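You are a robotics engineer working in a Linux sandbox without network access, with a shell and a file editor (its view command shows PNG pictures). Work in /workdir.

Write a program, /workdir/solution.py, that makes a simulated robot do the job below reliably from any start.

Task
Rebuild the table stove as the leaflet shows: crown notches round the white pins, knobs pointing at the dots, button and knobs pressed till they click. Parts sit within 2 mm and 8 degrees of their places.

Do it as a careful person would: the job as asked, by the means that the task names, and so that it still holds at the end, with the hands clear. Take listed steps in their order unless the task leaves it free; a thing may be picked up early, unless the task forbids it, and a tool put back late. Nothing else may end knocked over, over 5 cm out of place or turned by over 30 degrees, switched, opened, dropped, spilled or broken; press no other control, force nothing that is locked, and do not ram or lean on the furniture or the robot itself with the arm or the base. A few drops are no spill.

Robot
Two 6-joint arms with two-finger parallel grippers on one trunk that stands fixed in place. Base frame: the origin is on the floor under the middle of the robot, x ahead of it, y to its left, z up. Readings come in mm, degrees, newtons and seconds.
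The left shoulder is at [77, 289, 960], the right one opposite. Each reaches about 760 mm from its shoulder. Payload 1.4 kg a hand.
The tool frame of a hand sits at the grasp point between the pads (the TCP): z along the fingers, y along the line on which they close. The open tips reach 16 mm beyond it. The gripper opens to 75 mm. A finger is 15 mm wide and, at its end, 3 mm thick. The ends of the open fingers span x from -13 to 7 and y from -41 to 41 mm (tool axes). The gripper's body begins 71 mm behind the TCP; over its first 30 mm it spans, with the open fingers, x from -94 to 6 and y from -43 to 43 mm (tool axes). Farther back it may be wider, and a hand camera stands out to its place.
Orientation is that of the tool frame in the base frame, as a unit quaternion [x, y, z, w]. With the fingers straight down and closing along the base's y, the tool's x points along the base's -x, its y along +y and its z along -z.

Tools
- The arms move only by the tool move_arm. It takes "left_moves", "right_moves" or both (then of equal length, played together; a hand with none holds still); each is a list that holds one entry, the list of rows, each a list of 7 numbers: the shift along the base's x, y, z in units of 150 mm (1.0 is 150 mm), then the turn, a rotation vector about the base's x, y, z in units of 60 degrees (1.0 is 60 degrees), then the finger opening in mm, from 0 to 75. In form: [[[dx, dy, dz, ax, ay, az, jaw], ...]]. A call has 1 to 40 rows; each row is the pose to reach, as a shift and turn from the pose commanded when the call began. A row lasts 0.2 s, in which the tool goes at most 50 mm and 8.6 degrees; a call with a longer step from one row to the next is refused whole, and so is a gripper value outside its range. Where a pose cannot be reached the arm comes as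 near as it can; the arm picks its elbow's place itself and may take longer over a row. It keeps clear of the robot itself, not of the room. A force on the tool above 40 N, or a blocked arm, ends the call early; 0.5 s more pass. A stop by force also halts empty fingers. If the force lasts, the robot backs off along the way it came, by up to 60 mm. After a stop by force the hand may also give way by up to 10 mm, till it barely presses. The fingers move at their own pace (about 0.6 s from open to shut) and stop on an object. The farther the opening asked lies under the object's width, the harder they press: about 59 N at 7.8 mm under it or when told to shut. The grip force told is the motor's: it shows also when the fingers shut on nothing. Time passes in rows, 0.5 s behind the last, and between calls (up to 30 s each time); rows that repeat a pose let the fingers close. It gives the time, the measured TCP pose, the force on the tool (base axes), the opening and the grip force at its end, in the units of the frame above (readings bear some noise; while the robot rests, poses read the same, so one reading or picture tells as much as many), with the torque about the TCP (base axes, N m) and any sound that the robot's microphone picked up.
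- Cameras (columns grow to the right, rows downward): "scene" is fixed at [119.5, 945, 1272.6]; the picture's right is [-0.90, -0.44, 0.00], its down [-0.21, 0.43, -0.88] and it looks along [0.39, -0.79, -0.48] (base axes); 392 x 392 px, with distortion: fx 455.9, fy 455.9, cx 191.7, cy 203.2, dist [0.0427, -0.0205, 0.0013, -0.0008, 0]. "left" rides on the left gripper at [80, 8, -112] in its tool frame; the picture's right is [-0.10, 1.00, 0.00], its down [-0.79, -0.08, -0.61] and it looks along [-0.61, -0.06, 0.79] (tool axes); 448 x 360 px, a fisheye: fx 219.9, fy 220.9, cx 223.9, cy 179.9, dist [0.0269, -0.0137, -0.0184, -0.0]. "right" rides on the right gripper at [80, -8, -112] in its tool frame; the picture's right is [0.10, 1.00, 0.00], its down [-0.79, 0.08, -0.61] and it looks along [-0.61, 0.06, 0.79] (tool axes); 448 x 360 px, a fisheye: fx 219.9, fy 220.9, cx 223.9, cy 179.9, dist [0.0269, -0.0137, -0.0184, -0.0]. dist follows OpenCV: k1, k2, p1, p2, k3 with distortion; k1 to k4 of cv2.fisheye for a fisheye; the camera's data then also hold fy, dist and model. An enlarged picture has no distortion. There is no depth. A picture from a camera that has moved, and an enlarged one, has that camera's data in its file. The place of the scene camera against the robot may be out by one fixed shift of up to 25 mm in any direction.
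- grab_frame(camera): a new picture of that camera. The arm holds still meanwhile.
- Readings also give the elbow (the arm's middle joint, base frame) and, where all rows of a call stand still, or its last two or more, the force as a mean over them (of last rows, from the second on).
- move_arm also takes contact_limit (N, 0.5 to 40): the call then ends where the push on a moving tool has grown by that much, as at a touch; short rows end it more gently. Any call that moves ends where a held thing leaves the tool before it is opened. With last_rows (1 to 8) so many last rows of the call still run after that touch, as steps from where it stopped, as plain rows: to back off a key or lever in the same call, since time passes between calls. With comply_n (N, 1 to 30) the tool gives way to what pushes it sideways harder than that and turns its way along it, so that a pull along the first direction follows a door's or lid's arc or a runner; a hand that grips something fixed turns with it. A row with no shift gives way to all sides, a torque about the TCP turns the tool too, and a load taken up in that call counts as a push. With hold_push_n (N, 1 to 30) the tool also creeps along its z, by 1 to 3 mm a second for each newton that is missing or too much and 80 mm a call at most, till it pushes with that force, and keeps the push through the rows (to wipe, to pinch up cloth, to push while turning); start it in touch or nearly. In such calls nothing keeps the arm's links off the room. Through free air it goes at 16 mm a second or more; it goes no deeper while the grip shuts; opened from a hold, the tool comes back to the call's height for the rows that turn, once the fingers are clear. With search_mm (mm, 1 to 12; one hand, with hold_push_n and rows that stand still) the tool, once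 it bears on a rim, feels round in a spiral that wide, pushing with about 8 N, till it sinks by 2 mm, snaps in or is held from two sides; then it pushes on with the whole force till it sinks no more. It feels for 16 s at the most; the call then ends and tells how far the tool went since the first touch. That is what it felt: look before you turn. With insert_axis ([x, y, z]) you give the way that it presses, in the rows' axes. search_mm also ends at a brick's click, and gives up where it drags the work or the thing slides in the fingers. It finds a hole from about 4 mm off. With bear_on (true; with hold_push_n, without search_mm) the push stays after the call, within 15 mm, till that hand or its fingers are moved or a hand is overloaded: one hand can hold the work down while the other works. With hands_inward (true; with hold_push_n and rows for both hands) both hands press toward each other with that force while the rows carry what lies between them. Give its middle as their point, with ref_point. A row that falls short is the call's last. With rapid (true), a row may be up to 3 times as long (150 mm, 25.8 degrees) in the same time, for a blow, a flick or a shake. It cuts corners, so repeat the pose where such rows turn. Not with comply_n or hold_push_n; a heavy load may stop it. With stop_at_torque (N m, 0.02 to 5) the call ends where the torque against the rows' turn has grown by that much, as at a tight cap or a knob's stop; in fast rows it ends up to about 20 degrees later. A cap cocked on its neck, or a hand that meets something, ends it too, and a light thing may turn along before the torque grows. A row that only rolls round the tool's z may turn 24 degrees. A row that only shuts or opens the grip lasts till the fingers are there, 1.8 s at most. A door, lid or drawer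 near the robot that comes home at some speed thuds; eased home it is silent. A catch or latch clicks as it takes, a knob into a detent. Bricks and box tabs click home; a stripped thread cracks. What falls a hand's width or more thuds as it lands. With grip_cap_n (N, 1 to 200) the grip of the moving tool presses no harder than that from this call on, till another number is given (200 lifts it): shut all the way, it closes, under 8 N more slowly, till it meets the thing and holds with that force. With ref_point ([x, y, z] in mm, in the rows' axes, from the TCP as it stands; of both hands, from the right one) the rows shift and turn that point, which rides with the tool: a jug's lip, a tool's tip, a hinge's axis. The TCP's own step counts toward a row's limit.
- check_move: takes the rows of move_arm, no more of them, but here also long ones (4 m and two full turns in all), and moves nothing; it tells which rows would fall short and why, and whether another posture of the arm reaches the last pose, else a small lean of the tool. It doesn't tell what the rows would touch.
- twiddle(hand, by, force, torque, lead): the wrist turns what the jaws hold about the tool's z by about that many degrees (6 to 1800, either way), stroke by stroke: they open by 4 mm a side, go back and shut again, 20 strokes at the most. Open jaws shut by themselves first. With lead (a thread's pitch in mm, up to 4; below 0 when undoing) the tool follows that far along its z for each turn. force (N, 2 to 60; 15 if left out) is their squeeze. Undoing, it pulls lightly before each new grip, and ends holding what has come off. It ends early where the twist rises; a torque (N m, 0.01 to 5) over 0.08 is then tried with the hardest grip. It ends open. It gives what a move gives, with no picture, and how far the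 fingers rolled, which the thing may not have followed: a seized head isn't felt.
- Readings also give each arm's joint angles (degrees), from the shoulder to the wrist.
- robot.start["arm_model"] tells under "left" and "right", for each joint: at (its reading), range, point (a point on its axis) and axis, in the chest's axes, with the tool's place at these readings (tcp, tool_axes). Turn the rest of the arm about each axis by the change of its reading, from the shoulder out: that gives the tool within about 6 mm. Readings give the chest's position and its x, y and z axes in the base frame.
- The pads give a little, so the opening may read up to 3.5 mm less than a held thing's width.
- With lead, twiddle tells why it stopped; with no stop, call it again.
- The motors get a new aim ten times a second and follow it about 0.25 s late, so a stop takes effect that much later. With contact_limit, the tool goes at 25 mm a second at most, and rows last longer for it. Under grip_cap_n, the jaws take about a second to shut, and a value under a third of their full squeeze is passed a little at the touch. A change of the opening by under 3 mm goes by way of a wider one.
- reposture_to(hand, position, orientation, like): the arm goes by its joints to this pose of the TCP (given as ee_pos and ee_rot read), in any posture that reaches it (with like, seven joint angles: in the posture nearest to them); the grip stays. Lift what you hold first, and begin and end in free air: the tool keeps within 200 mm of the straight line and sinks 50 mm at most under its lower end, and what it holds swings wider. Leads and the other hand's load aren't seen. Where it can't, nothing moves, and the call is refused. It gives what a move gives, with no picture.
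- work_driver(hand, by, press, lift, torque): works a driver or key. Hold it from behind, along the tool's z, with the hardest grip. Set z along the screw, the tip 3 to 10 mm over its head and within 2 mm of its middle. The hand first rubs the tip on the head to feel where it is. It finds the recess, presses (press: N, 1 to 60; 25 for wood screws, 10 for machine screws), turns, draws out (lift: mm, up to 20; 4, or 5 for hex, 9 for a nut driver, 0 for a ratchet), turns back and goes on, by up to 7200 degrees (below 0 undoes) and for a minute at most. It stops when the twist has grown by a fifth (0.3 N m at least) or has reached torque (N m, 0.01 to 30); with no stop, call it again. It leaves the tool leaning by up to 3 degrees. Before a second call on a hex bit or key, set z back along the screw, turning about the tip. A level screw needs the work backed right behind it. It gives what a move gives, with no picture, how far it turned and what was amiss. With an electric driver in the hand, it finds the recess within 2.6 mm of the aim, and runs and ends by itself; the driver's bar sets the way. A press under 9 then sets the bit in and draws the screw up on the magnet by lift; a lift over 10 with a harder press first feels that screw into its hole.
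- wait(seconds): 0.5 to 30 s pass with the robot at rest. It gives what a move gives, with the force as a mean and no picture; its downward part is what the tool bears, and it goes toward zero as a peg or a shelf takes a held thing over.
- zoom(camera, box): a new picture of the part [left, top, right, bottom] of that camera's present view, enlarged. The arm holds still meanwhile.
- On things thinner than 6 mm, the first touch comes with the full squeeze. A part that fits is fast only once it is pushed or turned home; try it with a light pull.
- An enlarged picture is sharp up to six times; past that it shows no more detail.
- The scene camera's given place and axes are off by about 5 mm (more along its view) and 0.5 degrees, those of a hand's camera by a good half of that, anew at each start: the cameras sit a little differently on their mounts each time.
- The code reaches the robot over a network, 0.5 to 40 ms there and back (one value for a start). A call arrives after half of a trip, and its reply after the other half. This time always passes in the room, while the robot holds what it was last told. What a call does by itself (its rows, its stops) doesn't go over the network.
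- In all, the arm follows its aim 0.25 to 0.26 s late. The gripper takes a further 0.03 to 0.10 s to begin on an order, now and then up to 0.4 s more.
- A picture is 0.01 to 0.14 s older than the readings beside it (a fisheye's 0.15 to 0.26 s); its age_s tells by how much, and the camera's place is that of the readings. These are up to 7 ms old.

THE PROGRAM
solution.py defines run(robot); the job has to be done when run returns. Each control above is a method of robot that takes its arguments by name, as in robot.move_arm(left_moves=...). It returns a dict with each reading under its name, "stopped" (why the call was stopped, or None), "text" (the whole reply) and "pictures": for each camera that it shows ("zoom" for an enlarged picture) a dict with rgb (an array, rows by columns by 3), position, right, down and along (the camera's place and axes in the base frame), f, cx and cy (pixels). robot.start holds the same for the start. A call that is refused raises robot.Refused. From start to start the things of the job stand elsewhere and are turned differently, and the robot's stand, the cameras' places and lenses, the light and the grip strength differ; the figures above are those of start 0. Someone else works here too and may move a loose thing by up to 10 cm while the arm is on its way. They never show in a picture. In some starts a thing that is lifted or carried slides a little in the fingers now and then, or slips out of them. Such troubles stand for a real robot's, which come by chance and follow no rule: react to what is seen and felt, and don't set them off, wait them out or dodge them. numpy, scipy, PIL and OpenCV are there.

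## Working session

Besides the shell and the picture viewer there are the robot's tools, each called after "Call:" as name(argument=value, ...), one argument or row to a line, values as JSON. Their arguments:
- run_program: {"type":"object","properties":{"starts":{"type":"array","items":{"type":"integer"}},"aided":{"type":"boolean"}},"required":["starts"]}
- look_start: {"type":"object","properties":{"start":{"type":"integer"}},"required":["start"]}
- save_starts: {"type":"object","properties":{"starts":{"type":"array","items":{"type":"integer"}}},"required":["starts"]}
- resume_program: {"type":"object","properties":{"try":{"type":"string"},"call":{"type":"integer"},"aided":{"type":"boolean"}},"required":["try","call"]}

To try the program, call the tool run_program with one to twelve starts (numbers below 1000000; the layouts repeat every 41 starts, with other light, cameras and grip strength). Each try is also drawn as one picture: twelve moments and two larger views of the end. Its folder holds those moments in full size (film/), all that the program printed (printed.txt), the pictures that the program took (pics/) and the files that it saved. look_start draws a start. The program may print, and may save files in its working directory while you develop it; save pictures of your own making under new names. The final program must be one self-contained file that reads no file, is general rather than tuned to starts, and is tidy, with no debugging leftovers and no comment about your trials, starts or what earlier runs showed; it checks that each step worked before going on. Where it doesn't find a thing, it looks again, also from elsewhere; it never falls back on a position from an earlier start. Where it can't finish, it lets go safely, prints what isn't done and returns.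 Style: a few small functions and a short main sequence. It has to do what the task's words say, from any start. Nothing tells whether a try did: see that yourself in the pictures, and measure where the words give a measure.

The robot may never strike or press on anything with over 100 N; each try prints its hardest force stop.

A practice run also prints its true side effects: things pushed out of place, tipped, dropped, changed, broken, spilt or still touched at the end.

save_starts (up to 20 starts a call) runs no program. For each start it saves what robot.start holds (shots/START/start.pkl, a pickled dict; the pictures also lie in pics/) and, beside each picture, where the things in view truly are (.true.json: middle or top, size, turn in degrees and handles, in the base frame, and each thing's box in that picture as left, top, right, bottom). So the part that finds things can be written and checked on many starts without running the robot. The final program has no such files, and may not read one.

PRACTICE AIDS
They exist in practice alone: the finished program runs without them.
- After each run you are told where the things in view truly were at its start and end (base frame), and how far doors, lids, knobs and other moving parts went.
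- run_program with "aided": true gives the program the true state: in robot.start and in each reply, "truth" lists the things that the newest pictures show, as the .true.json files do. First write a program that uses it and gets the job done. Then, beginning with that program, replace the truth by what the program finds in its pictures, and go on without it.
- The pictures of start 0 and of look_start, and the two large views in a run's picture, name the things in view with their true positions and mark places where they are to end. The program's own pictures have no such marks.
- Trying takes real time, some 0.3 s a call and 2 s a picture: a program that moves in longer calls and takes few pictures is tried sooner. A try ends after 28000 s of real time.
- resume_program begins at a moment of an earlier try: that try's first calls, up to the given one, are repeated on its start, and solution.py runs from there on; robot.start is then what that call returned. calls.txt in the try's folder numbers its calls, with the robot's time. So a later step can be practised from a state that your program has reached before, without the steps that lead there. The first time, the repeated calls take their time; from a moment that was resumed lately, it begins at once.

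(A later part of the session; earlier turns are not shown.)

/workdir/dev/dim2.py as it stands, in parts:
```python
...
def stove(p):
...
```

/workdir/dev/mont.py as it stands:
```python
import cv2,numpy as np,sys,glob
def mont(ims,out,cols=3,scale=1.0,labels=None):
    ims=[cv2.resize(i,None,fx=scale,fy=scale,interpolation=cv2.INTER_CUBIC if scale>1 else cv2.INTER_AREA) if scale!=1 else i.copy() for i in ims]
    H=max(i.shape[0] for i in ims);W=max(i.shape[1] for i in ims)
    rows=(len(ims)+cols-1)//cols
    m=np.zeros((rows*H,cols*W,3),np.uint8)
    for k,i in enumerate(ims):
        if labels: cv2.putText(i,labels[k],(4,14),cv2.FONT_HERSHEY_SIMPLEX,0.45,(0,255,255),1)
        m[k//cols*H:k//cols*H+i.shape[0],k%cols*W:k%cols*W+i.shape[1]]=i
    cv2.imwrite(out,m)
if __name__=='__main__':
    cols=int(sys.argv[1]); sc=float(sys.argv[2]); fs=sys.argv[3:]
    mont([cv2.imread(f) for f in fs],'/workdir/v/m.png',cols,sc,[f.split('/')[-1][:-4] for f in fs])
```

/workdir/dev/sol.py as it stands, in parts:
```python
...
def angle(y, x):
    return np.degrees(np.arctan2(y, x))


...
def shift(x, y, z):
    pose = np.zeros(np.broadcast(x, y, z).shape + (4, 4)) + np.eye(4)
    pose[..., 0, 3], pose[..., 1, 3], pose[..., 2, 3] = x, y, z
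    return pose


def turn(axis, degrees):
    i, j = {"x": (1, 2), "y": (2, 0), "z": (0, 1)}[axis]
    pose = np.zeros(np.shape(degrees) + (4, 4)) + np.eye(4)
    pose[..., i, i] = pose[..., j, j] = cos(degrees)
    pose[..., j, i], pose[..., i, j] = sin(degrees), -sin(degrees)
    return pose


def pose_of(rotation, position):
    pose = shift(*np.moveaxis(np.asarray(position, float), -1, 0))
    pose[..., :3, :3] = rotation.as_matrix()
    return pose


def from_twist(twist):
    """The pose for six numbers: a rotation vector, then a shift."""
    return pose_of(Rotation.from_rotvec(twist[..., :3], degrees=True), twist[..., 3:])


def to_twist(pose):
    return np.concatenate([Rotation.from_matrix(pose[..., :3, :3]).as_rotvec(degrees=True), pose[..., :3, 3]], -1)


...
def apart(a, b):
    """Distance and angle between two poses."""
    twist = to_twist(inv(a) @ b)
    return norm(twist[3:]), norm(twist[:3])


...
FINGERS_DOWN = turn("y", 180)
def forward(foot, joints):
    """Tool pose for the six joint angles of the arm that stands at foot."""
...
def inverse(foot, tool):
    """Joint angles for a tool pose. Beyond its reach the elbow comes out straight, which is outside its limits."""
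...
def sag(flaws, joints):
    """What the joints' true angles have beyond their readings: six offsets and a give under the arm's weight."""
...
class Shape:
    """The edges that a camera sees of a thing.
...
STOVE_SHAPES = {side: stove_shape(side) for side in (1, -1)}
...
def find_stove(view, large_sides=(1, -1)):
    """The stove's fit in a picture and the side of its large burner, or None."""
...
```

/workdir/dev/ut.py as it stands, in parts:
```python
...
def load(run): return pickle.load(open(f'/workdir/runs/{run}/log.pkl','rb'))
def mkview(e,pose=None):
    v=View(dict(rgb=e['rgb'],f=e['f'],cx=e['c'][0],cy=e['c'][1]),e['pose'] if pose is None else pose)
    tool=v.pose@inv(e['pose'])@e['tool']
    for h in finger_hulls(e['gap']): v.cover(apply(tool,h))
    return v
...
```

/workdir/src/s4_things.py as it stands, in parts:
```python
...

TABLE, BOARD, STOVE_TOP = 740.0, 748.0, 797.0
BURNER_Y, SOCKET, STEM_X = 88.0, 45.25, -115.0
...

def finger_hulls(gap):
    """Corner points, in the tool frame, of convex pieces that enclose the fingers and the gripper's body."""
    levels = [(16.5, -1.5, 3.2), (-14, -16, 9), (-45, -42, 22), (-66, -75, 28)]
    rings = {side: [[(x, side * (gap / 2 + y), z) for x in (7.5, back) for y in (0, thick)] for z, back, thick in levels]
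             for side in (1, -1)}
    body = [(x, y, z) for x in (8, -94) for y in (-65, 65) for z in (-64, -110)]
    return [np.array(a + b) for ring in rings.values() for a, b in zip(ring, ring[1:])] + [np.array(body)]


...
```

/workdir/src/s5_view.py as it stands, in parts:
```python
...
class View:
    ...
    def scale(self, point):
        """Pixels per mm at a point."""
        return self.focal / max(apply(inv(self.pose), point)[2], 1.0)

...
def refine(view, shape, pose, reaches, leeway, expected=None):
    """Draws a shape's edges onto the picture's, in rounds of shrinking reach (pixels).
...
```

```bash
cd /workdir && cat src/s7_cal.py dev/dbg0.py dev/e7.py dev/ut.py dev/build.sh dev/t4.py dev/t5.py dev/dimfit.py dev/t2.py
```

```text
# ---------------------------------------------------------------- finding the stove and calibrating the arms

STOVE_SHAPES = {side: stove_shape(side) for side in (1, -1)}
STOVE_FIELD = block(-135, 70, -160, 160, 0)
PLATFORM = block(0, 150, -420, 420, 900)
LOOKOUT = Terrain([block(0, 950, -790, 790, 860), PLATFORM])


def lookouts(arm):
    """Many postures with the hand high above the table, and the camera's pose in each."""
    joints = np.random.default_rng(0).uniform([-75, -25, 36, 35, -40, -100], [75, 70, 140, 125, 40, 100], (40000, 6))
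    joints[:, 3] += 90 - joints[:, 1] - joints[:, 2]
    joints = joints[abs(joints[:, 3]) < 82]
    tools = arm.tool_at(joints)
    points = apply(tools, hand_points(75)[::3])
    free = (points[..., 2].min(1) > 905) & (points[..., 0] + 0.7 * np.maximum(points[..., 2] - 960, 0) > 215).all(1)
    return joints[free], tools[free]


def view_costs(arm, tools, target, distance):
    """How poorly the camera shows a target: it should be at this distance, seen steeply and clear of the fingers."""
    cameras = tools @ arm.lens
    away = cameras[:, :3, 3] - target
    x, y, z = -np.einsum("nij,ni->jn", cameras[:, :3, :3], away)
    steep = angle(np.hypot(away[:, 0], away[:, 1]), away[:, 2])
    return (angle(x, z) / 14) ** 2 + ((angle(y, z) + 22) / 5) ** 2 + (norm(away, axis=1) / distance - 1) ** 2 * 30 + (steep / 25) ** 2


def dark_spots(view):
    """Pixels of the dark spots that are about as large as the stove's sockets."""
    grey = view.rgb.astype(np.float32).mean(2)
    around = cv2.morphologyEx(cv2.blur(grey, (3, 3)), cv2.MORPH_CLOSE, np.ones((41, 41)))
    _, _, stats, centres = cv2.connectedComponentsWithStats((grey < 0.42 * around).astype(np.uint8))
    areas = stats[:, 4] / np.square([view.scale(point) for point in view.onto(centres, STOVE_TOP)])
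    return centres[(areas > 60) & (areas < 420) & (stats[:, 4] > 0.4 * stats[:, 2] * stats[:, 3]) & view.shows(centres)]


def socket_matches(view):
    """The likeliest ways to pair sockets with dark spots, as (sockets, pixels), the camera's tilt being in doubt."""
    spots, model, true_pose, found = dark_spots(view), SOCKETS[:, :2] @ [1, 1j], view.pose, {}
    for tilt in [(a, b, 0, 0, 0, 0) for a in (0, -8, 8) for b in (0, -8, 8)] if len(spots) > 4 else []:
        view.pose = true_pose @ from_twist(np.array(tilt, float))
        places = view.onto(spots, STOVE_TOP + 4)[:, :2] @ [1, 1j]
        for i, j in ((0, 4), (2, 6), (0, 3), (4, 7), (1, 5)):
            factors = (model[j] - model[i]) / (places - places[:, None] + 1e-9)
            for first, second in np.argwhere(abs(np.log(abs(factors))) < 0.25):
                misses = abs(model[i] + (places - places[first]) * factors[first, second] - model[:, None])
                pairs = tuple(np.where(misses.min(1) < 10, misses.argmin(1), -1))
                key = min(pairs, pairs[::-1])
                found[key] = max(found.get(key, 0), np.maximum(1 - misses.min(1) / 20, 0).sum())
    view.pose = true_pose
    best = [np.array(pairs) for pairs in sorted(found, key=found.get, reverse=True)[:3]]
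    return [(SOCKETS[pairs >= 0], spots[pairs[pairs >= 0]]) for pairs in best if (pairs >= 0).sum() > 4]


def find_stove(view, large_sides=(1, -1)):
    """The stove's fit in a picture and the side of its large burner, or None."""
    lens = np.array([[view.focal, 0, view.centre[0]], [0, view.focal, view.centre[1]], [0, 0, 1]])
    found = []
    for sockets, pixels in socket_matches(view):
        _, spin, place = cv2.solvePnP(sockets, pixels, lens, None, flags=cv2.SOLVEPNP_SQPNP)
        pose = view.pose @ pose_of(Rotation.from_rotvec(spin.ravel()), place.ravel())
        if lean(pose) < 20:
            found += [(refine(view, STOVE_SHAPES[side], pose @ turn("z", half), (4, 3, 2, 2), (5,) * 3 + (20,) * 3), side)
                      for half in (0, 180) for side in large_sides]
    best = max(found, key=lambda candidate: candidate[0].score, default=None)
    return best if best and best[0].score > 0.3 and best[0].seen > 0.5 else None


def calibrate(sightings, stove):
    """Sets the arms' flaws so that all sightings agree, and returns the stove's pose.

    sightings: for each arm a list of (joint readings, the stove's pose in the camera's frame, weights).
    """
    spread = np.r_[[3.0] * 6, 0.4, 0.4, 1.5, 1.5, [0.35] * 3, [2.5] * 3]

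    def stove_pose(x):
        return shift(x[0], x[1], STOVE_TOP + x[2]) @ turn("z", x[3])

    def misfit(x):
        errors = [x[2:3]]
        for (arm, seen), flaws in zip(sightings.items(), x[4:].reshape(-1, 16)):
            arm.flaws = flaws
            errors.append(flaws / spread)
            if seen:
                joints, poses, weights = map(np.array, zip(*seen))
                twists = to_twist(inv(arm.tool_at(joints) @ arm.lens @ poses) @ stove_pose(x))
                errors.append(np.einsum("nij,nj->ni", weights, twists).ravel())
        return np.concatenate(errors)

    start = np.r_[stove[:2, 3], 0, heading(stove), np.concatenate([arm.flaws for arm in sightings])]
    solution = least_squares(misfit, start, loss="soft_l1", f_scale=2.0, ftol=1e-4, x_scale="jac").x
    misfit(solution)
    return stove_pose(solution)


def sighting(arm, view, fit):
    doubt = inv(fit.certainty) + np.diag(np.square([0.12] * 3 + [0.5] * 3))
    return arm.joints, inv(view.pose) @ fit.pose, np.linalg.cholesky(inv(doubt)).T


def study_stove(arms):
    """Looks at the stove from many postures of each arm. Returns its pose and its large burner's side, or None."""
    sightings, stove, sides = {arm: [] for arm in arms}, None, (1, -1)
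    for arm in arms:
        joints, _ = lookouts(arm)
        visited = []
        for attempt in range(14):
            guess = shift(480 + 80 * sin(140 * attempt), 170 - 80 * sin(230 * attempt), STOVE_TOP)
            field = apply(guess, block(-230, 230, -270, 270, 0)) if stove is None else apply(stove, STOVE_FIELD)
            tools = arm.tool_at(joints)
            costs = view_costs(arm, tools, field.mean(0), 340 if stove is None else 280)
            costs += np.maximum(tools[:, 0, 3] - field[:, 0].mean() - 80, 0) + np.maximum(-tools[:, 1, 3] * np.sign(arm.foot[1]) - 250, 0)
            for posture in visited:
                costs += 14 * np.exp(-np.square((joints - posture) / [30, 30, 45, 45, 40, 80]).sum(1))
            visited.append(joints[costs.argmin()])
            arm.travel(tools[costs.argmin()], LOOKOUT)
            margin = 1.1 if len(sightings[arm]) > 1 else 1.35
            view = arm.look(field.mean(0) + margin * (field - field.mean(0)))
            found = find_stove(view, sides)
            if found:
                sightings[arm].append(sighting(arm, view, found[0]))
                stove, sides = calibrate(sightings, found[0].pose if stove is None else stove), found[1:]
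            if len(sightings[arm]) == 7:
                break
        else:
            return None
        park(arm)
    return stove, sides[0]


def park(arm, terrain=LOOKOUT):
    arm.travel(arm.tool_at(np.array([np.sign(arm.foot[1]) * 25, 0, 100, 65, 0, 0.0])), terrain)


# ---- development hooks
import pickle, time
np.set_printoptions(precision=2, suppress=True, linewidth=170)
LOG=[]; T0=time.time()
_look=Arm.look
def look(self,points):
    v=_look(self,points); LOG.append(dict(kind='look',side=self.side,rgb=v.rgb,f=v.focal,c=v.centre,pose=v.pose.copy(),reading=self.reading.copy(),gap=self.gap,flaws=self.flaws.copy(),mount=self.mount,tool=self.tool,tag=getattr(self,'tag',None))); v.n=len(LOG)-1; return v
Arm.look=look
_play=Arm.play
def play(self,readings,**o):
    r=_play(self,readings,**o); d=apart(self.reading,readings[-1])
    if r['stopped'] or d[0]>6 or 'reach' in r['text'] or 'short' in r['text']: print('  !move',self.side,r['stopped'],np.array(d),self.joints,[l for l in r['text'].split('\n') if not l.startswith(('left_','right_','chest','clock','left joints','right joints'))])
    return r
Arm.play=play
def save():
    pickle.dump(LOG,open('log.pkl','wb'))
_fs=find_stove
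def find_stove(view,sides=(1,-1)):
    t=time.process_time(); r=_fs(view,sides); print('stove',view.n,r and (round(r[0].score,2),round(r[0].seen,2),r[1],r[0].pose[:3,3],round(heading(r[0].pose),1),round(lean(r[0].pose),1)),round(time.process_time()-t,1))
    if r: LOG[view.n]['stove']=(inv(view.pose)@r[0].pose,r[0].certainty,r[1])
    return r
def run(robot):
    arms=[Arm(robot,'left'),Arm(robot,'right')]
    try:
        park(arms[1])
        stove,side=study_stove(arms)
        print(stove[:3,3],heading(stove),side,[a.flaws for a in arms],time.time()-T0,time.process_time())
        LOG.append(dict(kind='cal',stove=stove,side=side,flaws=[a.flaws for a in arms]))
        for arm,tiles in zip(arms,([(300,170),(330,500),(590,500)],[(290,-70),(290,-320),(480,-330),(660,-330),(660,-90),(480,-90)])):
            joints,tools=lookouts(arm)
            for x,y in tiles:
                c=view_costs(arm,tools,[x,y,750],300)+np.square(joints[:,4:]/[40,70]).sum(1)
                arm.travel(tools[c.argmin()],LOOKOUT); arm.tag=('tile',x,y)
                arm.look(block(x-125,x+125,y-150,y+150,750))
            park(arm)
        print(time.time()-T0,time.process_time())
    finally: save()
from sol import *
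import pickle,sys,time,glob
from mont import mont
np.set_printoptions(precision=2, suppress=True, linewidth=170)
def load(run): return pickle.load(open(f'/workdir/runs/{run}/log.pkl','rb'))
def mkview(e,pose=None):
    v=View(dict(rgb=e['rgb'],f=e['f'],cx=e['c'][0],cy=e['c'][1]),e['pose'] if pose is None else pose)
    tool=v.pose@inv(e['pose'])@e['tool']
    for h in finger_hulls(e['gap']): v.cover(apply(tool,h))
    return v
def draw(v,shape,pose,scale=2,col=(255,0,255),im=None):
    if im is None: im=cv2.resize(v.rgb[...,::-1],None,fx=scale,fy=scale,interpolation=cv2.INTER_CUBIC)
    px=v.project(apply(pose,shape.edges(apply(inv(pose),v.eye))[:,:3]))
    for u in px[v.shows(px)]:
        u=np.round((u+.5)*scale-.5).astype(int); im[u[1]:u[1]+1+(scale>1.5),u[0]:u[0]+1+(scale>1.5)]=col
        if scale<=1.5: pass
    return im
def crop(im,v,pts,scale,size=600):
    px=(v.project(pts)+.5)*scale; c=(px.min(0)+px.max(0))/2; h=max((px.max(0)-px.min(0)).max()/2*1.1,20)
    return cv2.resize(cv2.getRectSubPix(im,(int(2*h),int(2*h)),tuple(np.round(c).tolist())),(size,size),interpolation=cv2.INTER_NEAREST if 2*h<size else cv2.INTER_AREA)
#!/bin/bash
# usage: build.sh [extra files appended]; makes dev/sol.py (library) and solution.py
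cd /workdir; cat src/s*.py > dev/sol.py; cat src/s*.py "$@" > solution.py
from dimfit import *
P0=dict(a=45.25,by=88,sr=7.49,sh=6.01,dr=47,dh=0.4,bh=15.51,LR=21.01,SR=16.01,Lb=11.4,Sb=8.4,ch=1.2,oc=.6,pl=24.9,ps=19.9,pr=1.9,ph=28.6,kx=-115,kr=3.01,kh=12.1,dx=-90.5,dot=2.6,bx=-115,bhh=12.1)
def make(p):
    g=type('o',(),p); bodies=[(x*g.a,s*g.by+y*g.a,[(0,0),(g.sr,0),(g.sr,g.sh,0),(0,g.sh)]) for s in (1,-1) for x in (1,-1) for y in (1,-1)]
    pg=lambda r,h,c:[(0,0),(r,0),(r,h-c,0),(r-c,h,0),(0,h)]
    for y,R,bo,pin in ((g.by,g.LR,g.Lb,g.pl),(-g.by,g.SR,g.Sb,g.ps)):
        bodies+=[(0,y,[(0,-1),(g.dr,g.dh),(0,g.dh)]),(pin,y,pg(g.pr,g.ph,1)),(g.kx,y,pg(g.kr,g.kh,1.2)),
          (0,y,[(0,g.dh),(R,g.dh),(R,g.bh-g.oc),(R-g.oc,g.bh),(bo+g.ch,g.bh),(bo,g.bh-g.ch),(bo,1,0),(0,1)]),(g.dx,y,[(0,-1),(g.dot,.1),(0,.1)])]
    return Shape(bodies+[(g.bx,0,pg(g.kr,g.bhh,1.2))])
if __name__=='__main__':
    p=dict(P0); sh=make(p); data=[]
    old=pickle.load(open('oldv.pkl','rb'))
    for e in old+[e for r in ('011_start26','011_start19') for e in load(r) if e['kind']=='look' and 'stove' in e][::2]:
        if e['stove'][2]!=1: continue
        v=mkview(e); P=v.pose@e['stove'][0]; k=v.scale(P[:3,3]); far=e['stove'][1] is not None
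        fs=[refine(v,sh,raised(P,dz),(4,3,2,2,2) if far else (14,10,8,6,4,3,3,2),(3,3,3,9,9,9) if far else (.5,.5,.5,3,3,3)) for dz in ((0,) if far else (0,1.5,3))]
        f=max(fs,key=lambda f:f.score); data.append((v,f.pose)); print(round(f.score,2),end=' ')
    for it in range(8):
        p,data=dimstep(make,p,data,('by',),[5,4,3,3,2,2,2,2][it],poseprior=.3)
        if it in (3,7): show(p)
    sh=make(p); print([round(float(refine(v,sh,P,(2,2),(1,)*6).score),2) for v,P in data])
    mont([draw(v,sh,P,2)[::1] for v,P in [data[i] for i in (1,7,9,11,12,14)]],"/workdir/v/m.png",3,.7); pickle.dump([P for v,P in data],open("poses.pkl","wb"))
from t4 import *
p=dict(a=45,by=88,sr=7.4,sh=6.01,dr=46.9,dh=0.3,bh=14.3,LR=20.95,SR=15.95,Lb=11.4,Sb=8.4,ch=1.2,oc=.5,pl=25,ps=20,pr=1.9,ph=27.3,kx=-115,kr=2.9,kh=11.1,dx=-90.5,dot=2.6,bx=-115,bhh=11.1)
sh=make(p); data=[]; poses=pickle.load(open('poses.pkl','rb'))
es=[e for e in pickle.load(open('oldv.pkl','rb'))+[e for r in ('011_start26','011_start19') for e in load(r) if e['kind']=='look' and 'stove' in e][::2] if e['stove'][2]==1]
for e,P in list(zip(es,poses))[:17]:
    v=mkview(e); f=max([refine(v,sh,raised(P,dz)@from_twist(np.array([0,ry,0,0,0,0.])),(6,4,3,3,2),(1,1,1,3,3,3)) for dz in (-.8,-.3) for ry in (-.6,0,.6)],key=lambda f:f.score); data.append((v,f.pose))
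for it in range(6):
    p,data=dimstep(make,p,data,('by','dh','a'),[5,4,3,3,2,2][it],poseprior=.3)
    if it in (2,5): show(p)
sh=make(p); print([round(float(refine(v,sh,P,(2,2),(1,)*6).score),2) for v,P in data])
mont([draw(v,sh,P,2)[::1] for v,P in [data[i] for i in (1,7,9,11,12,14)]],"/workdir/v/m.png",3,.6)
from ut import *
from scipy.spatial import cKDTree
def dimstep(make,p,data,fixed=(),reach=2,lam=2,poseprior=.02):
    keys=[k for k in p if k not in fixed]; sh=make(p); alt=[make({**p,k:p[k]+0.02}) for k in keys]; A=[];b=[]
    for m,(v,P) in enumerate(data):
        eye=apply(inv(P),v.eye); E=sh.edges(eye); px,n=v.trace(P,E); off,w=v.nearest_edges(px,n,reach)
        G=np.stack([((v.project(apply(P,E[:,:3]+.01*a))-px)*n).sum(1)/.01 for a in np.eye(3)],1)
        M=np.zeros((len(E),len(keys)+6*len(data))); M[:,len(keys)+6*m:len(keys)+6*m+6]=np.c_[np.radians(np.cross(E[:,:3],G)),G]
        for q,s2 in enumerate(alt):
            E2=s2.edges(eye); d,i=cKDTree(E2[:,:3]).query(E[:,:3]); M[:,q]=np.where(d<.06,(G*(E2[i,:3]-E[:,:3])).sum(1)/.02,0)
        w=np.sqrt(w/(1+(off/(.3*reach))**2)); A.append(M*w[:,None]); b.append(off*w)
    A=np.vstack(A);b=np.concatenate(b); x=np.linalg.solve(A.T@A+np.diag(np.r_[np.ones(len(keys))*lam,np.ones(6*len(data))*poseprior]),A.T@b)
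    p={**p,**{k:p[k]+x[q] for q,k in enumerate(keys)}}
    return p,[(v,P@from_twist(x[len(keys)+6*m:len(keys)+6*m+6])) for m,(v,P) in enumerate(data)]
def show(p): print({k:round(float(v),2) for k,v in p.items()})
from sol import *
import pickle,sys
np.set_printoptions(precision=2, suppress=True, linewidth=170)
for run in sys.argv[1:]:
    L=pickle.load(open(f'/workdir/runs/{run}/log.pkl','rb')); cal=[e for e in L if e['kind']=='cal'][0]
    obs={s:[e for e in L if 'stove' in e and e['kind']=='look' and e['side']==s] for s in ('left','right')}
    def mis(x,show=False):
        S=shift(x[0],x[1],797+x[2])@turn('z',x[3]); out=[x[2:3]]
        for s,fl in zip(obs,x[4:].reshape(2,-1)):
            foot=np.array([60,300 if s=='left' else -300,960.]); q=inverse(foot,np.array([e['reading'] for e in obs[s]])); P=np.array([e['stove'][0] for e in obs[s]])
            tw=to_twist(inv(forward(foot,q+sag(fl,q))@obs[s][0]['mount']@from_twist(fl[10:16])@P)@S)
            if show: print(np.c_[tw,q]); print(fl)
            out+=[(tw/[.15,.15,.15,.6,.6,.6]).ravel(),fl/np.r_[[6]*6,1,1,10,10,[.4]*3,[3]*3]]
        return np.concatenate(out)
    r=least_squares(mis,np.r_[cal['stove'][:2,3],0,heading(cal['stove']),np.zeros(32)]); mis(r.x,True); print(r.x[:4])
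```

```bash
cd /workdir && python3 - <<'E'
s=open('src/s4_things.py').read()
a=s.index('TABLE, BOARD'); b=s.index('def finger_hulls')
new='''TABLE, BOARD, STOVE_TOP = 740.0, 748.0, 802.0
BURNER_Y, SOCKET, STEM_X = 88.0, 45.0, -115.0
SOCKETS = np.array([(x * SOCKET, side * BURNER_Y + y * SOCKET, 3.5) for side in (1, -1) for x in (1, -1) for y in (1, -1)])
SOFT = None


def peg(radius, height, chamfer):
    return [(0, 0), (radius, 0), (radius, height - chamfer, SOFT), (radius - chamfer, height, SOFT), (0, height)]


def stove_shape(large_side):
    """The bare stove. Its frame lies on the top between the burners, with x toward the white pins."""
    bodies = [(x, y, [(0, 0), (7.4, 0), (7.4, 6, SOFT), (0, 6)]) for x, y, _ in SOCKETS]
    for side, radius, bore, pin in ((large_side, 20.95, 11.4, 25), (-large_side, 15.95, 8.4, 20)):
        y = side * BURNER_Y
        base = [(0, 0.3), (radius, 0.3), (radius, 13.7), (radius - 0.5, 14.2), (bore + 1.2, 14.2), (bore, 13),
                (bore, 1, SOFT), (0, 1)]
        bodies += [(0, y, [(0, -1), (46.95, 0.3), (0, 0.3)]), (0, y, base), (pin, y, peg(1.9, 27.2, 1)),
                   (STEM_X, y, peg(2.9, 11.1, 1.2)), (-90.4, y, [(0, -1), (2.7, 0.1), (0, 0.1)])]
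    return Shape(bodies + [(STEM_X, 0, peg(2.9, 11.1, 1.2))])


'''
open('src/s4_things.py','w').write(s[:a]+new+s[b:])
E
dev/build.sh
cat > dev/t6.py <<'E'
from ut import *
# refit stove sightings with the present model; store in run folder
for run in sys.argv[1:]:
    L=load(run)
    for e in L:
        if e['kind']=='look' and 'stove' in e:
            v=mkview(e); r=find_stove(v)
            f=r[0]
            f2=refine(v,STOVE_SHAPES[r[1]],f.pose,(2,1.5,1.5),(5,)*3+(20,)*3)
            print(e['side'],round(f.score,2),round(f2.score,2),round(f.seen,2),np.array(apart(f.pose,f2.pose)),np.sqrt(np.diag(inv(f2.certainty))),round(v.scale(f.pose[:3,3]),2))
            e['stove']=(inv(v.pose)@f2.pose,f2.certainty,r[1])
    pickle.dump(L,open(f'/workdir/runs/{run}/log.pkl','wb'))
E
cd dev && python3 t6.py 011_start26 011_start19 && sed -i 's/797+x/802+x/' t2.py && python3 t2.py 011_start26 011_start19; grep -h -i stove ../runs/011_start26/*.txt | head -30; ls ../runs/011_start26
```

```text
left 0.7 0.7 1.0 [0.2 0.1] [0.22 0.29 0.07 0.13 0.16 0.48] 0.48
left 0.69 0.69 0.97 [0.09 0.08] [0.16 0.29 0.05 0.09 0.07 0.27] 0.57
left 0.65 0.65 0.98 [0.05 0.01] [0.08 0.13 0.06 0.13 0.07 0.14] 0.94
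left 0.67 0.67 1.0 [0.07 0.05] [0.15 0.23 0.07 0.13 0.09 0.23] 0.63
left 0.64 0.63 0.97 [0.05 0.07] [0.09 0.16 0.07 0.17 0.09 0.19] 0.73
left 0.63 0.63 1.0 [0.19 0.08] [0.18 0.3  0.06 0.1  0.11 0.27] 0.46
left 0.61 0.61 1.0 [0.05 0.07] [0.07 0.13 0.03 0.09 0.06 0.14] 1.06
right 0.68 0.68 0.89 [0.23 0.22] [0.22 0.43 0.09 0.17 0.12 0.31] 0.42
right 0.67 0.67 0.95 [0.08 0.09] [0.13 0.2  0.09 0.2  0.13 0.25] 0.53
right 0.68 0.68 0.98 [0.06 0.02] [0.13 0.2  0.07 0.17 0.14 0.27] 0.54
right 0.68 0.68 0.98 [0.08 0.03] [0.08 0.15 0.04 0.11 0.11 0.21] 0.97
right 0.67 0.67 0.88 [0.07 0.07] [0.16 0.23 0.05 0.08 0.16 0.37] 0.61
right 0.65 0.65 1.0 [0.02 0.01] [0.07 0.13 0.04 0.09 0.21 0.2 ] 0.86
right 0.65 0.65 0.98 [0.07 0.06] [0.07 0.14 0.07 0.13 0.31 0.2 ] 0.58
left 0.75 0.75 1.0 [0.03 0.1 ] [0.24 0.39 0.09 0.17 0.14 0.44] 0.44
left 0.76 0.76 1.0 [0.06 0.11] [0.15 0.27 0.06 0.09 0.11 0.29] 0.55
left 0.77 0.77 0.98 [0.01 0.01] [0.06 0.13 0.03 0.07 0.04 0.12] 1.12
left 0.74 0.74 1.0 [0.06 0.03] [0.08 0.17 0.04 0.08 0.1  0.18] 0.66
left 0.7 0.7 1.0 [0.06 0.06] [0.12 0.19 0.09 0.21 0.11 0.23] 0.54
left 0.78 0.78 0.98 [0.   0.02] [0.13 0.15 0.04 0.07 0.08 0.21] 0.79
left 0.77 0.77 1.0 [0.05 0.04] [0.13 0.19 0.03 0.05 0.06 0.18] 0.93
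right 0.69 0.68 0.81 [0.07 0.06] [0.15 0.19 0.1  0.17 0.11 0.26] 0.65
right 0.64 0.64 0.98 [0.21 0.05] [0.19 0.34 0.09 0.21 0.24 0.47] 0.36
right 0.68 0.68 0.99 [0.03 0.02] [0.09 0.14 0.04 0.1  0.14 0.23] 0.92
right 0.68 0.68 0.99 [0.14 0.04] [0.09 0.13 0.05 0.13 0.15 0.25] 0.92
right 0.65 0.65 1.0 [0.06 0.03] [0.05 0.09 0.03 0.09 0.17 0.17] 1.05
right 0.67 0.67 0.95 [0.05 0.04] [0.08 0.16 0.04 0.07 0.06 0.14] 0.7
right 0.66 0.66 1.0 [0.05 0.04] [0.1  0.13 0.06 0.15 0.06 0.21] 0.83
[[  0.4    0.18   0.04  -0.45  -0.22   2.37  13.2   20.65  91.68  59.7  -30.91 -88.45]
 [  0.14  -0.33   0.07  -0.44  -0.34   0.48 -26.69  25.39  76.13  69.    -2.85  88.33]
 [ -0.43   0.03  -0.08   0.79   0.21  -0.3    1.75 -11.34 137.76  19.78 -26.43 -82.63]
 [  0.27  -0.16  -0.1   -0.1    0.49  -1.34 -55.08  19.42 101.72  41.65  33.78  67.77]
 [  0.04  -0.52  -0.37  -0.46  -0.31  -0.92 -36.1   18.13  85.08  61.23  20.9  -73.97]
 [  0.41  -0.11   0.09   0.56   1.01  -0.68 -13.49  50.92  43.26  75.15 -15.51 -19.81]
 [ -0.24   0.36   0.02   0.08  -0.18   0.25 -22.53  -6.06 115.53  38.04  -8.29  68.49]]
[-2.44  0.37 -0.29  1.51  0.51  3.25 -0.05  0.05  0.18 -0.36 -0.39  0.2   0.1   1.46 -2.41 -3.09]
[[ -0.18  -0.82   0.32   0.27   0.77  -2.14  65.29  56.96  44.33  49.59 -36.94 -62.19]
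 [  0.04  -0.17   0.09   1.55  -0.02   0.45  42.49  14.84 106.23  11.89   0.1   91.67]
 [  0.23  -0.24   0.2   -0.65   0.34  -0.21  40.82  43.13  51.88  57.41  -2.01  46.11]
 [  0.15   0.13  -0.1   -0.14  -0.06  -1.39  65.56   9.68 103.7   31.02 -21.17 -85.12]
 [ -0.42  -0.27   0.15  -2.13  -0.02   1.01  21.08  42.08  68.16  33.66  38.48  95.63]
 [ -0.2    0.11  -0.23   0.39  -0.97   1.68  32.27  38.03  63.03  52.94  27.19 -92.75]
 [ -0.05   0.6   -0.11   0.78  -0.71   0.47  37.64  14.3  112.49  -1.08  17.46 -51.29]]
[-3.55  1.53  2.62  9.44  2.18 -1.82 -0.07 -0.27 -1.17  0.93 -0.13 -0.02 -0.08  1.13 -0.56 -2.44]
[491.34 112.38   0.65  -3.16]
[[ -0.27  -0.02  -0.39  -0.43  -0.06   0.58  13.72  20.82  91.11  60.43 -31.   -87.96]
 [ -0.31  -0.22   0.1   -0.76  -0.19   0.27 -30.66  26.92  81.74  53.77  20.08  55.43]
 [  0.19   0.26  -0.13   0.77  -0.33   0.49  -1.78  49.56  40.25  81.25 -14.08  -3.96]
 [  0.18  -0.09  -0.02  -0.87   0.17   0.01 -17.44  13.44 104.28  26.14  16.97 -65.56]
 [ -0.06  -0.04   0.28  -0.04  -0.     0.04  -0.26  15.11  91.17  50.85 -26.17  96.32]
 [  0.1    0.12   0.13   0.57   0.3   -0.71 -41.32  47.51  58.83  74.53  34.22  77.22]
 [  0.13   0.05  -0.13   0.45   0.13  -0.65  -9.04  37.11  43.71  82.53   4.27 -98.56]]
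[ 1.53 -0.96 -2.56  1.87 -3.12 -1.38  0.11  0.58 -0.13  0.29 -0.45 -0.22 -0.16 -0.24 -1.66 -1.22]
[[  0.12  -0.29  -0.33   0.81  -0.32   0.08  43.81  40.17  66.29  32.11   8.42 -92.19]
 [  0.08  -0.15   0.2   -0.67  -0.82   1.01  38.52  42.67  58.86  35.79   9.22  75.87]
 [  0.28   0.05  -0.12   0.84   1.9   -0.6   64.94  56.72  45.03  49.1  -36.57 -62.83]
 [ -0.12   0.01   0.43  -1.56  -1.39  -0.1   63.24  26.7  100.3    2.71 -25.63 -98.06]
 [  0.11  -0.09   0.05   0.4   -0.67   0.05  42.57  15.62 105.84  11.79  -0.07  91.67]
 [  0.42   0.2   -0.     0.38   0.54  -0.73  48.83  59.38  40.82  32.84 -18.06  95.72]
 [ -0.37  -0.04  -0.06   0.11   0.74   0.23  21.23  42.09  68.7   33.22  38.27  96.18]]
[-0.3   0.01  2.26  1.59  0.38 -1.09  0.02 -0.38  0.35  0.36  0.26  0.08  0.14 -1.69 -1.18  3.89]
[547.93 167.22   0.15 -87.72]
stove 0 (np.float64(0.54), np.float64(1.0), 1, array([516.49, 132.41, 800.33]), np.float64(1.8), np.float64(1.9)) 1.1
stove 1 (np.float64(0.55), np.float64(0.98), 1, array([504.78, 137.26, 807.35]), np.float64(2.7), np.float64(1.6)) 0.6
stove 2 (np.float64(0.42), np.float64(0.98), 1, array([507.54, 130.03, 811.33]), np.float64(-0.7), np.float64(1.9)) 0.7
stove 3 (np.float64(0.48), np.float64(1.0), 1, array([499.  , 130.75, 798.13]), np.float64(-0.2), np.float64(0.4)) 0.6
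stove 4 (np.float64(0.42), np.float64(0.97), 1, array([498.27, 131.69, 796.73]), np.float64(-0.1), np.float64(1.4)) 0.6
stove 5 (np.float64(0.5), np.float64(1.0), 1, array([498.99, 128.74, 798.8 ]), np.float64(-0.4), np.float64(0.4)) 0.6
stove 6 (np.float64(0.38), np.float64(1.0), 1, array([500.02, 129.87, 797.69]), np.float64(-0.4), np.float64(0.4)) 0.5
stove 7 (np.float64(0.55), np.float64(0.87), 1, array([494.08, 179.27, 837.64]), np.float64(-2.4), np.float64(11.7)) 0.8
stove 8 (np.float64(0.48), np.float64(0.93), 1, array([487.37, 114.55, 796.63]), np.float64(-1.2), np.float64(0.4)) 0.6
stove 9 (np.float64(0.5), np.float64(0.97), 1, array([495.89, 117.37, 794.94]), np.float64(-2.5), np.float64(0.1)) 0.7
stove 10 (np.float64(0.44), np.float64(0.98), 1, array([491.94, 125.07, 799.54]), np.float64(-1.4), np.float64(1.9)) 0.6
stove 11 (np.float64(0.51), np.float64(0.91), 1, array([494.92, 112.32, 792.15]), np.float64(-3.8), np.float64(0.2)) 0.6
stove 12 (np.float64(0.44), np.float64(1.0), 1, array([486.79, 116.91, 795.1 ]), np.float64(-2.2), np.float64(1.4)) 0.5
stove 13 (np.float64(0.47), np.float64(0.97), 1, array([491.33, 115.17, 797.33]), np.float64(-2.7), np.float64(1.0)) 0.5
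calls.txt
film
film.png
log.pkl
pics
printed.txt
solution.py
```

```bash
cd /workdir && cat dev/lay.py; python3 - <<'E'
import json
for s in (26,19):
    j=json.load(open(f'shots/{s}/pics/000_scene.true.json'))
    print(json.dumps(j)[:2600])
E
```

```text
import json,numpy as np
def layout(s):
    T={}
    for c in ['scene','left','right']:
        for t in json.load(open(f'/workdir/shots/{s}/pics/000_{c}.true.json'))['things']:
            T[(t['name'],tuple(t['centre']))]=t
    return [T[k] for k in sorted(T)]
if __name__=='__main__':
    ab={'large burner crown':'LC','small burner crown':'SC','large flame ring':'LR','small flame ring':'SR','large stove cap':'LK','small stove cap':'SK','stove knob':'KN','spark button':'BT','stove pan support':'PS'}
    for s in range(31):
        L=layout(s); o=f'{s:2d} '
        st=[t for t in L if t['name']=='table stove'][0]
        c=np.array(st['centre'][:2])
        def d(p): return int(np.hypot(p[0]-60,p[1]-300)),int(np.hypot(p[0]-60,p[1]+300))
        o+=f"stove {c} {st['yaw']} Lb{d(c+[35,88])} Sb{d(c+[35,-88])} | "
        for t in L:
            if t['name'] in ab:
                dl,dr=d(t['centre']); o+=f"{ab[t['name']]}:{dl if ab[t['name']]=='PS' else dr}"+(f"/t{t['tilt']}" if t['tilt']>1 else '')+' '
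        print(o, len([t for t in L if t['name'] in ab]))
    for n in ab:
        P=np.array([t['centre'] for s in range(31) for t in layout(s) if t['name']==n]); print(n,P.min(0),P.max(0))
    for n in ['stove leaflet','burner board','support board']:
        print(n,[(s,[int(a-b) for a,b in zip(t['centre'][:2],[u for u in layout(s) if u['name']=='table stove'][0]['centre'])],t['yaw']) for s in range(31) for t in layout(s) if t['name']==n])
{"time_s": 0.0, "things": [{"name": "table stove", "centre": [485.0, 130.0, 784.0], "size": [360.0, 260.0, 89.0], "yaw": -90.0, "tilt": 0, "foot_top_z": [740.0, 829.0], "box": [142, 128, 259, 210]}, {"name": "large burner crown", "centre": [535.0, -122.0, 761.0], "size": [58.0, 58.0, 26.0], "yaw": 0.0, "tilt": 0, "foot_top_z": [748.0, 773.0], "box": [269, 152, 277, 168]}, {"name": "large flame ring", "centre": [301.0, -296.0, 750.0], "size": [42.0, 42.0, 11.0], "yaw": -164.0, "tilt": 13, "foot_top_z": [739.0, 761.0], "box": [319, 228, 333, 242]}, {"name": "large stove cap", "centre": [457.0, -103.0, 760.0], "size": [52.0, 52.0, 12.0], "yaw": -167.0, "tilt": 29, "foot_top_z": [741.0, 778.0], "box": [262, 174, 276, 189]}, {"name": "stove pan support", "centre": [526.0, 416.0, 775.0], "size": [135.0, 135.0, 53.0], "yaw": 104.0, "tilt": 0, "foot_top_z": [748.0, 801.0], "box": [98, 128, 138, 167]}, {"name": "small burner crown", "centre": [723.0, -340.0, 753.0], "size": [48.0, 48.0, 26.0], "yaw": 130.0, "tilt": 0, "foot_top_z": [740.0, 765.0], "box": [336, 107, 351, 122]}, {"name": "small flame ring", "centre": [317.0, -85.0, 751.0], "size": [32.0, 32.0, 11.0], "yaw": -17.0, "tilt": 21, "foot_top_z": [738.0, 764.0], "box": [256, 218, 267, 229]}, {"name": "small stove cap", "centre": [643.0, -280.0, 746.0], "size": [42.0, 42.0, 12.0], "yaw":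 91.0, "tilt": 0, "foot_top_z": [740.0, 752.0], "box": [318, 130, 331, 142]}, {"name": "stove pan support", "centre": [332.0, 525.0, 771.0], "size": [135.0, 135.0, 53.0], "yaw": 45.0, "tilt": 5, "foot_top_z": [738.0, 803.0], "box": [55, 179, 99, 221]}, {"name": "stove knob", "centre": [395.0, -124.0, 758.0], "size": [28.0, 28.0, 21.0], "yaw": -175.0, "tilt": 0, "foot_top_z": [748.0, 769.0], "box": [276, 197, 279, 207]}, {"name": "stove knob", "centre": [372.0, -299.0, 758.0], "size": [28.0, 28.0, 21.0], "yaw": -77.0, "tilt": 0, "foot_top_z": [748.0, 769.0]}, {"name": "spark button", "centre": [336.0, -354.0, 748.0], "size": [18.0, 18.0, 17.0], "yaw": -61.0, "tilt": 0, "foot_top_z": [740.0, 757.0]}, {"name": "burner board", "centre": [460.0, -195.0, 747.0], "size": [220.0, 290.0, 15.0], "yaw": -90.0, "tilt": 0, "foot_top_z": [740.0, 755.0], "box": [261, 142, 331, 231]}]}
{"time_s": 0.0, "things": [{"name": "table stove", "centre": [554.0, 185.0, 784.0], "size": [360.0, 260.0, 89.0], "yaw": -178.0, "tilt": 0, "foot_top_z": [740.0, 829.0], "box": [69, 175, 243, 271]}, {"name": "large burner crown", "centre": [662.0, -169.0, 761.0], "size": [58.0, 58.0, 26.0], "yaw": -86.0, "tilt": 0, "foot_top_z": [748.0, 773.0], "box": [176, 154, 193, 164]}, {"name": "large flame ring", "centre": [541.0, -368.0, 745.0], "size": [42.0, 42.0, 11.0], "yaw": -73.0, "tilt": 0, "foot_top_z": [740.0, 751.0], "box": [232, 145, 243, 153]}, {"name": "large stove cap", "centre": [588.0, -292.0, 754.0], "size": [52.0, 52.0, 12.0], "yaw": 167.0, "tilt": 0, "foot_top_z": [748.0, 760.0], "box": [211, 148, 225, 155]}, {"name": "stove pan support", "centre": [686.0, 479.0, 771.0], "size": [135.0, 135.0, 53.0], "yaw": 142.0, "tilt": 5, "foot_top_z": [738.0, 803.0], "box": [1, 245, 69, 306]}, {"name": "small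 burner crown", "centre": [679.0, -315.0, 753.0], "size": [48.0, 48.0, 26.0], "yaw": 165.0, "tilt": 0, "foot_top_z": [740.0, 765.0], "box": [191, 142, 204, 149]}, {"name": "small flame ring", "centre": [425.0, -297.0, 753.0], "size": [32.0, 32.0, 11.0], "yaw": -179.0, "tilt": 29, "foot_top_z": [740.0, 766.0], "box": [258, 158, 268, 163]}, {"name": "small stove cap", "centre": [747.0, -183.0, 746.0], "size": [42.0, 42.0, 12.0], "yaw": -54.0, "tilt": 0, "foot_top_z": [740.0, 752.0], "box": [158, 154, 170, 160]}, {"name": "stove pan support", "centre": [448.0, 488.0, 771.0], "size": [135.0, 135.0, 53.0], "yaw": -178.0, "tilt": 5, "foot_top_z": [738.0, 803.0], "box": [94, 280, 169, 351]}, {"name": "stove knob", "centre": [416.0, -88.0, 758.0], "size": [28.0, 28.0, 21.0], "yaw": 74.0, "tilt": 0, "foot_top_z": [748.0, 769.0], "box": [241, 180, 252, 191]}, {"name": "stove knob", "centre": [410.0, -201.0, 758.0], "size": [28.0, 28.0, 21.0], "yaw": -133.0, "tilt": 0, "foot_top_z": [748.0, 769.0], "box": [254, 166, 265, 176]}, {"name": "spark button", "centre": [472.0, -225.0, 756.0], "size": [18.0, 18.0, 17.0], "yaw": 72.0, "tilt": 0, "foot_top_z": [748.0, 765.0], "box": [241, 162, 246, 168]}, {"name": "burner board", "centre": [554.0, -189.0, 747.0], "size": [220.0, 290.0, 15.0], "yaw": -93.0, "tilt": 0, "foot_top_z": [740.0, 755.0], "box": [162, 148, 268, 192]}]}
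```

```bash
cd /workdir/dev && cat > t7.py <<'E'
from ut import *
TR={'011_start26':(485,130,0),'011_start19':(554,185,-88)}
for run,(x0,y0,h0) in TR.items():
    L=load(run)
    S=shift(x0,y0,802)@turn('z',h0)@shift(17,0,0)
    for s in ('left','right'):
        obs=[e for e in L if 'stove' in e and e['kind']=='look' and e['side']==s]
        foot=np.array([60,300 if s=='left' else -300,960.]); q=inverse(foot,np.array([e['reading'] for e in obs])); P=np.array([e['stove'][0] for e in obs])
        def mis(x,show=False):
            fl=x[:16]
            tw=to_twist(inv(forward(foot+x[16:19],q+sag(fl,q))@obs[0]['mount']@from_twist(fl[10:16])@P)@S)
            if show: print(run,s,'rms',tw.std(0),'\n  ',x)
            return np.r_[(tw/[.25,.25,.15,.6,.6,.6]).ravel(),fl/np.r_[[6]*6,1,1,10,10,[.4]*3,[3]*3],x[16:]/30]
        r=least_squares(mis,np.zeros(19)); mis(r.x,True)
E
python3 t7.py; python3 - <<'E'
import pickle
for s in (0,26,19):
    st=pickle.load(open(f'/workdir/shots/{s}/start.pkl','rb'))
    print(s,{k:v for k,v in st.items() if 'chest' in k}, st['arm_model']['right'][0] if isinstance(st['arm_model']['right'],list) else list(st['arm_model']['right'].items())[:2])
E
```

```text
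011_start26 left rms [0.3  0.33 0.14 0.39 0.4  0.88] 
   [ 0.7   0.17 -0.42  1.67  0.37  3.25 -0.04  0.07  0.16 -0.17 -0.33  0.21  0.09  1.61 -2.08 -2.94  1.61 -5.69 -1.45]
011_start26 right rms [0.2  0.46 0.16 1.03 0.62 0.92] 
   [-0.37  1.49  1.4   9.56  2.33 -1.77 -0.07 -0.04 -1.37  1.32 -0.04 -0.08 -0.14  1.37 -0.68 -1.75 34.53 -6.57 -0.15]
011_start19 left rms [0.23 0.16 0.18 0.58 0.26 0.41] 
   [ 1.24 -0.67 -2.    1.67 -3.14 -1.39  0.09  0.46  0.1   0.23 -0.37 -0.2  -0.14 -0.4  -1.66 -0.66  6.56  3.67  1.04]
011_start19 right rms [0.27 0.14 0.21 0.77 0.98 0.43] 
   [-0.61 -0.26  2.11  1.56  0.47 -1.07  0.03 -0.35  0.56  0.69  0.28  0.07  0.12 -1.61 -1.6   4.51  4.34  2.82 -0.75]
0 {'chest position': [0.0, 0.1, 960.0], 'chest axes': [[1.0, 0.0, 0.0], [0.0, 1.0, 0.0], [0.0, 0.0, 1.0]]} [('at', [13.3, 9.47, 0.0, 92.49, 77.98, 89.77, 13.24]), ('range', [[-148.0, 173.0], [-88.0, 118.0], [0.0, 0.0], [2.0, 175.0], [-88.0, 88.0], [2.0, 178.0], [-118.0, 118.0]])]
26 {'chest position': [0.0, -0.0, 960.1], 'chest axes': [[1.0, 0.0, 0.0], [0.0, 1.0, 0.0], [0.0, 0.0, 1.0]]} [('at', [40.89, 11.44, 0.0, 81.37, 80.35, 89.98, 40.86]), ('range', [[-148.0, 173.0], [-88.0, 118.0], [0.0, 0.0], [2.0, 175.0], [-88.0, 88.0], [2.0, 178.0], [-118.0, 118.0]])]
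19 {'chest position': [-0.2, -0.1, 959.9], 'chest axes': [[1.0, 0.0, 0.0], [0.0, 1.0, 0.0], [0.0, 0.0, 1.0]]} [('at', [15.52, 12.54, 0.0, 88.56, 78.74, 89.75, 15.4]), ('range', [[-148.0, 173.0], [-88.0, 118.0], [0.0, 0.0], [2.0, 175.0], [-88.0, 88.0], [2.0, 178.0], [-118.0, 118.0]])]
```

```bash
cd /workdir/dev && cat >> t7.py <<'E'
        st=pickle.load(open(f'/workdir/shots/{run.split("start")[1]}/start.pkl','rb'))
        R0=pose_of(Rotation.from_quat(st[s+'_ee_rot']),st[s+'_ee_pos'])
        sg=np.sign(foot[1])
        for T in [R0]+[shift(x,y*sg,z)@turn('z',angle(y*sg-foot[1],x-60))@FINGERS_DOWN for x,y,z in ((400,300,800),(400,0,800),(550,300,800),(300,300,900))]:
            qq=inverse(foot,T); print('     ',T[:3,3],forward(foot+r.x[16:],qq+sag(r.x,qq))[:3,3]-T[:3,3])
E
python3 t7.py
```

```text
011_start26 left rms [0.3  0.33 0.14 0.39 0.4  0.88] 
   [ 0.7   0.17 -0.42  1.67  0.37  3.25 -0.04  0.07  0.16 -0.17 -0.33  0.21  0.09  1.61 -2.08 -2.94  1.61 -5.69 -1.45]
      [259.5  84.3 988. ] [-0.14  4.47  0.13]
      [400. 300. 800.] [-4.04  1.96  1.3 ]
      [400.   0. 800.] [3.27 4.9  2.46]
      [550. 300. 800.] [-8.15  3.74  2.31]
      [300. 300. 900.] [-4.8   0.73  0.44]
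011_start26 right rms [0.2  0.46 0.16 1.03 0.62 0.92] 
   [-0.37  1.49  1.4   9.56  2.33 -1.77 -0.07 -0.04 -1.37  1.32 -0.04 -0.08 -0.14  1.37 -0.68 -1.75 34.53 -6.57 -0.15]
      [ 279.7  -71.6 1024.1] [ -0.44 -31.65  -3.82]
      [ 400. -300.  800.] [-15.17  -3.04   3.55]
      [400.   0. 800.] [ -2.67 -35.68   2.4 ]
      [ 550. -300.  800.] [-14.52  -4.01   1.79]
      [ 300. -300.  900.] [-12.54  -2.41   3.88]
011_start19 left rms [0.23 0.16 0.18 0.58 0.26 0.41] 
   [ 1.24 -0.67 -2.    1.67 -3.14 -1.39  0.09  0.46  0.1   0.23 -0.37 -0.2  -0.14 -0.4  -1.66 -0.66  6.56  3.67  1.04]
      [263.2  72.8 988.9] [-0.29  5.31  3.59]
      [400. 300. 800.] [0.48 0.71 2.54]
      [400.   0. 800.] [-0.3   8.98 -0.69]
      [550. 300. 800.] [-6.16  3.81 -2.3 ]
      [300. 300. 900.] [-0.39 -1.47  3.21]
011_start19 right rms [0.27 0.14 0.21 0.77 0.98 0.43] 
   [-0.61 -0.26  2.11  1.56  0.47 -1.07  0.03 -0.35  0.56  0.69  0.28  0.07  0.12 -1.61 -1.6   4.51  4.34  2.82 -0.75]
      [ 333.6 -210.9  989.1] [-3.14 -1.75 -0.83]
      [ 400. -300.  800.] [-6.94 -0.13 -1.6 ]
      [400.   0. 800.] [ 0.1  -6.48 -2.07]
      [ 550. -300.  800.] [-8.27 -1.7  -3.  ]
      [ 300. -300.  900.] [-5.14  0.91 -0.92]
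```

```bash
cd /workdir/dev && cat mont.py && python3 - <<'E'
from ut import *
L=load('011_start26')
ims=[e['rgb'][...,::-1] for e in L if e['kind']=='look' and e['tag']]
print([ (e['tag'],round(e['f'])) for e in L if e['kind']=='look' and e['tag']])
mont(ims,'/workdir/v/m.png',3,1)
E
```

```text
import cv2,numpy as np,sys,glob
def mont(ims,out,cols=3,scale=1.0,labels=None):
    ims=[cv2.resize(i,None,fx=scale,fy=scale,interpolation=cv2.INTER_CUBIC if scale>1 else cv2.INTER_AREA) if scale!=1 else i.copy() for i in ims]
    H=max(i.shape[0] for i in ims);W=max(i.shape[1] for i in ims)
    rows=(len(ims)+cols-1)//cols
    m=np.zeros((rows*H,cols*W,3),np.uint8)
    for k,i in enumerate(ims):
        if labels: cv2.putText(i,labels[k],(4,14),cv2.FONT_HERSHEY_SIMPLEX,0.45,(0,255,255),1)
        m[k//cols*H:k//cols*H+i.shape[0],k%cols*W:k%cols*W+i.shape[1]]=i
    cv2.imwrite(out,m)
if __name__=='__main__':
    cols=int(sys.argv[1]); sc=float(sys.argv[2]); fs=sys.argv[3:]
    mont([cv2.imread(f) for f in fs],'/workdir/v/m.png',cols,sc,[f.split('/')[-1][:-4] for f in fs])
[(('tile', 300, 170), 268), (('tile', 330, 500), 317), (('tile', 590, 500), 354), (('tile', 290, -70), 172), (('tile', 290, -320), 306), (('tile', 480, -330), 289), (('tile', 660, -330), 366), (('tile', 660, -90), 325), (('tile', 480, -90), 266)]
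```

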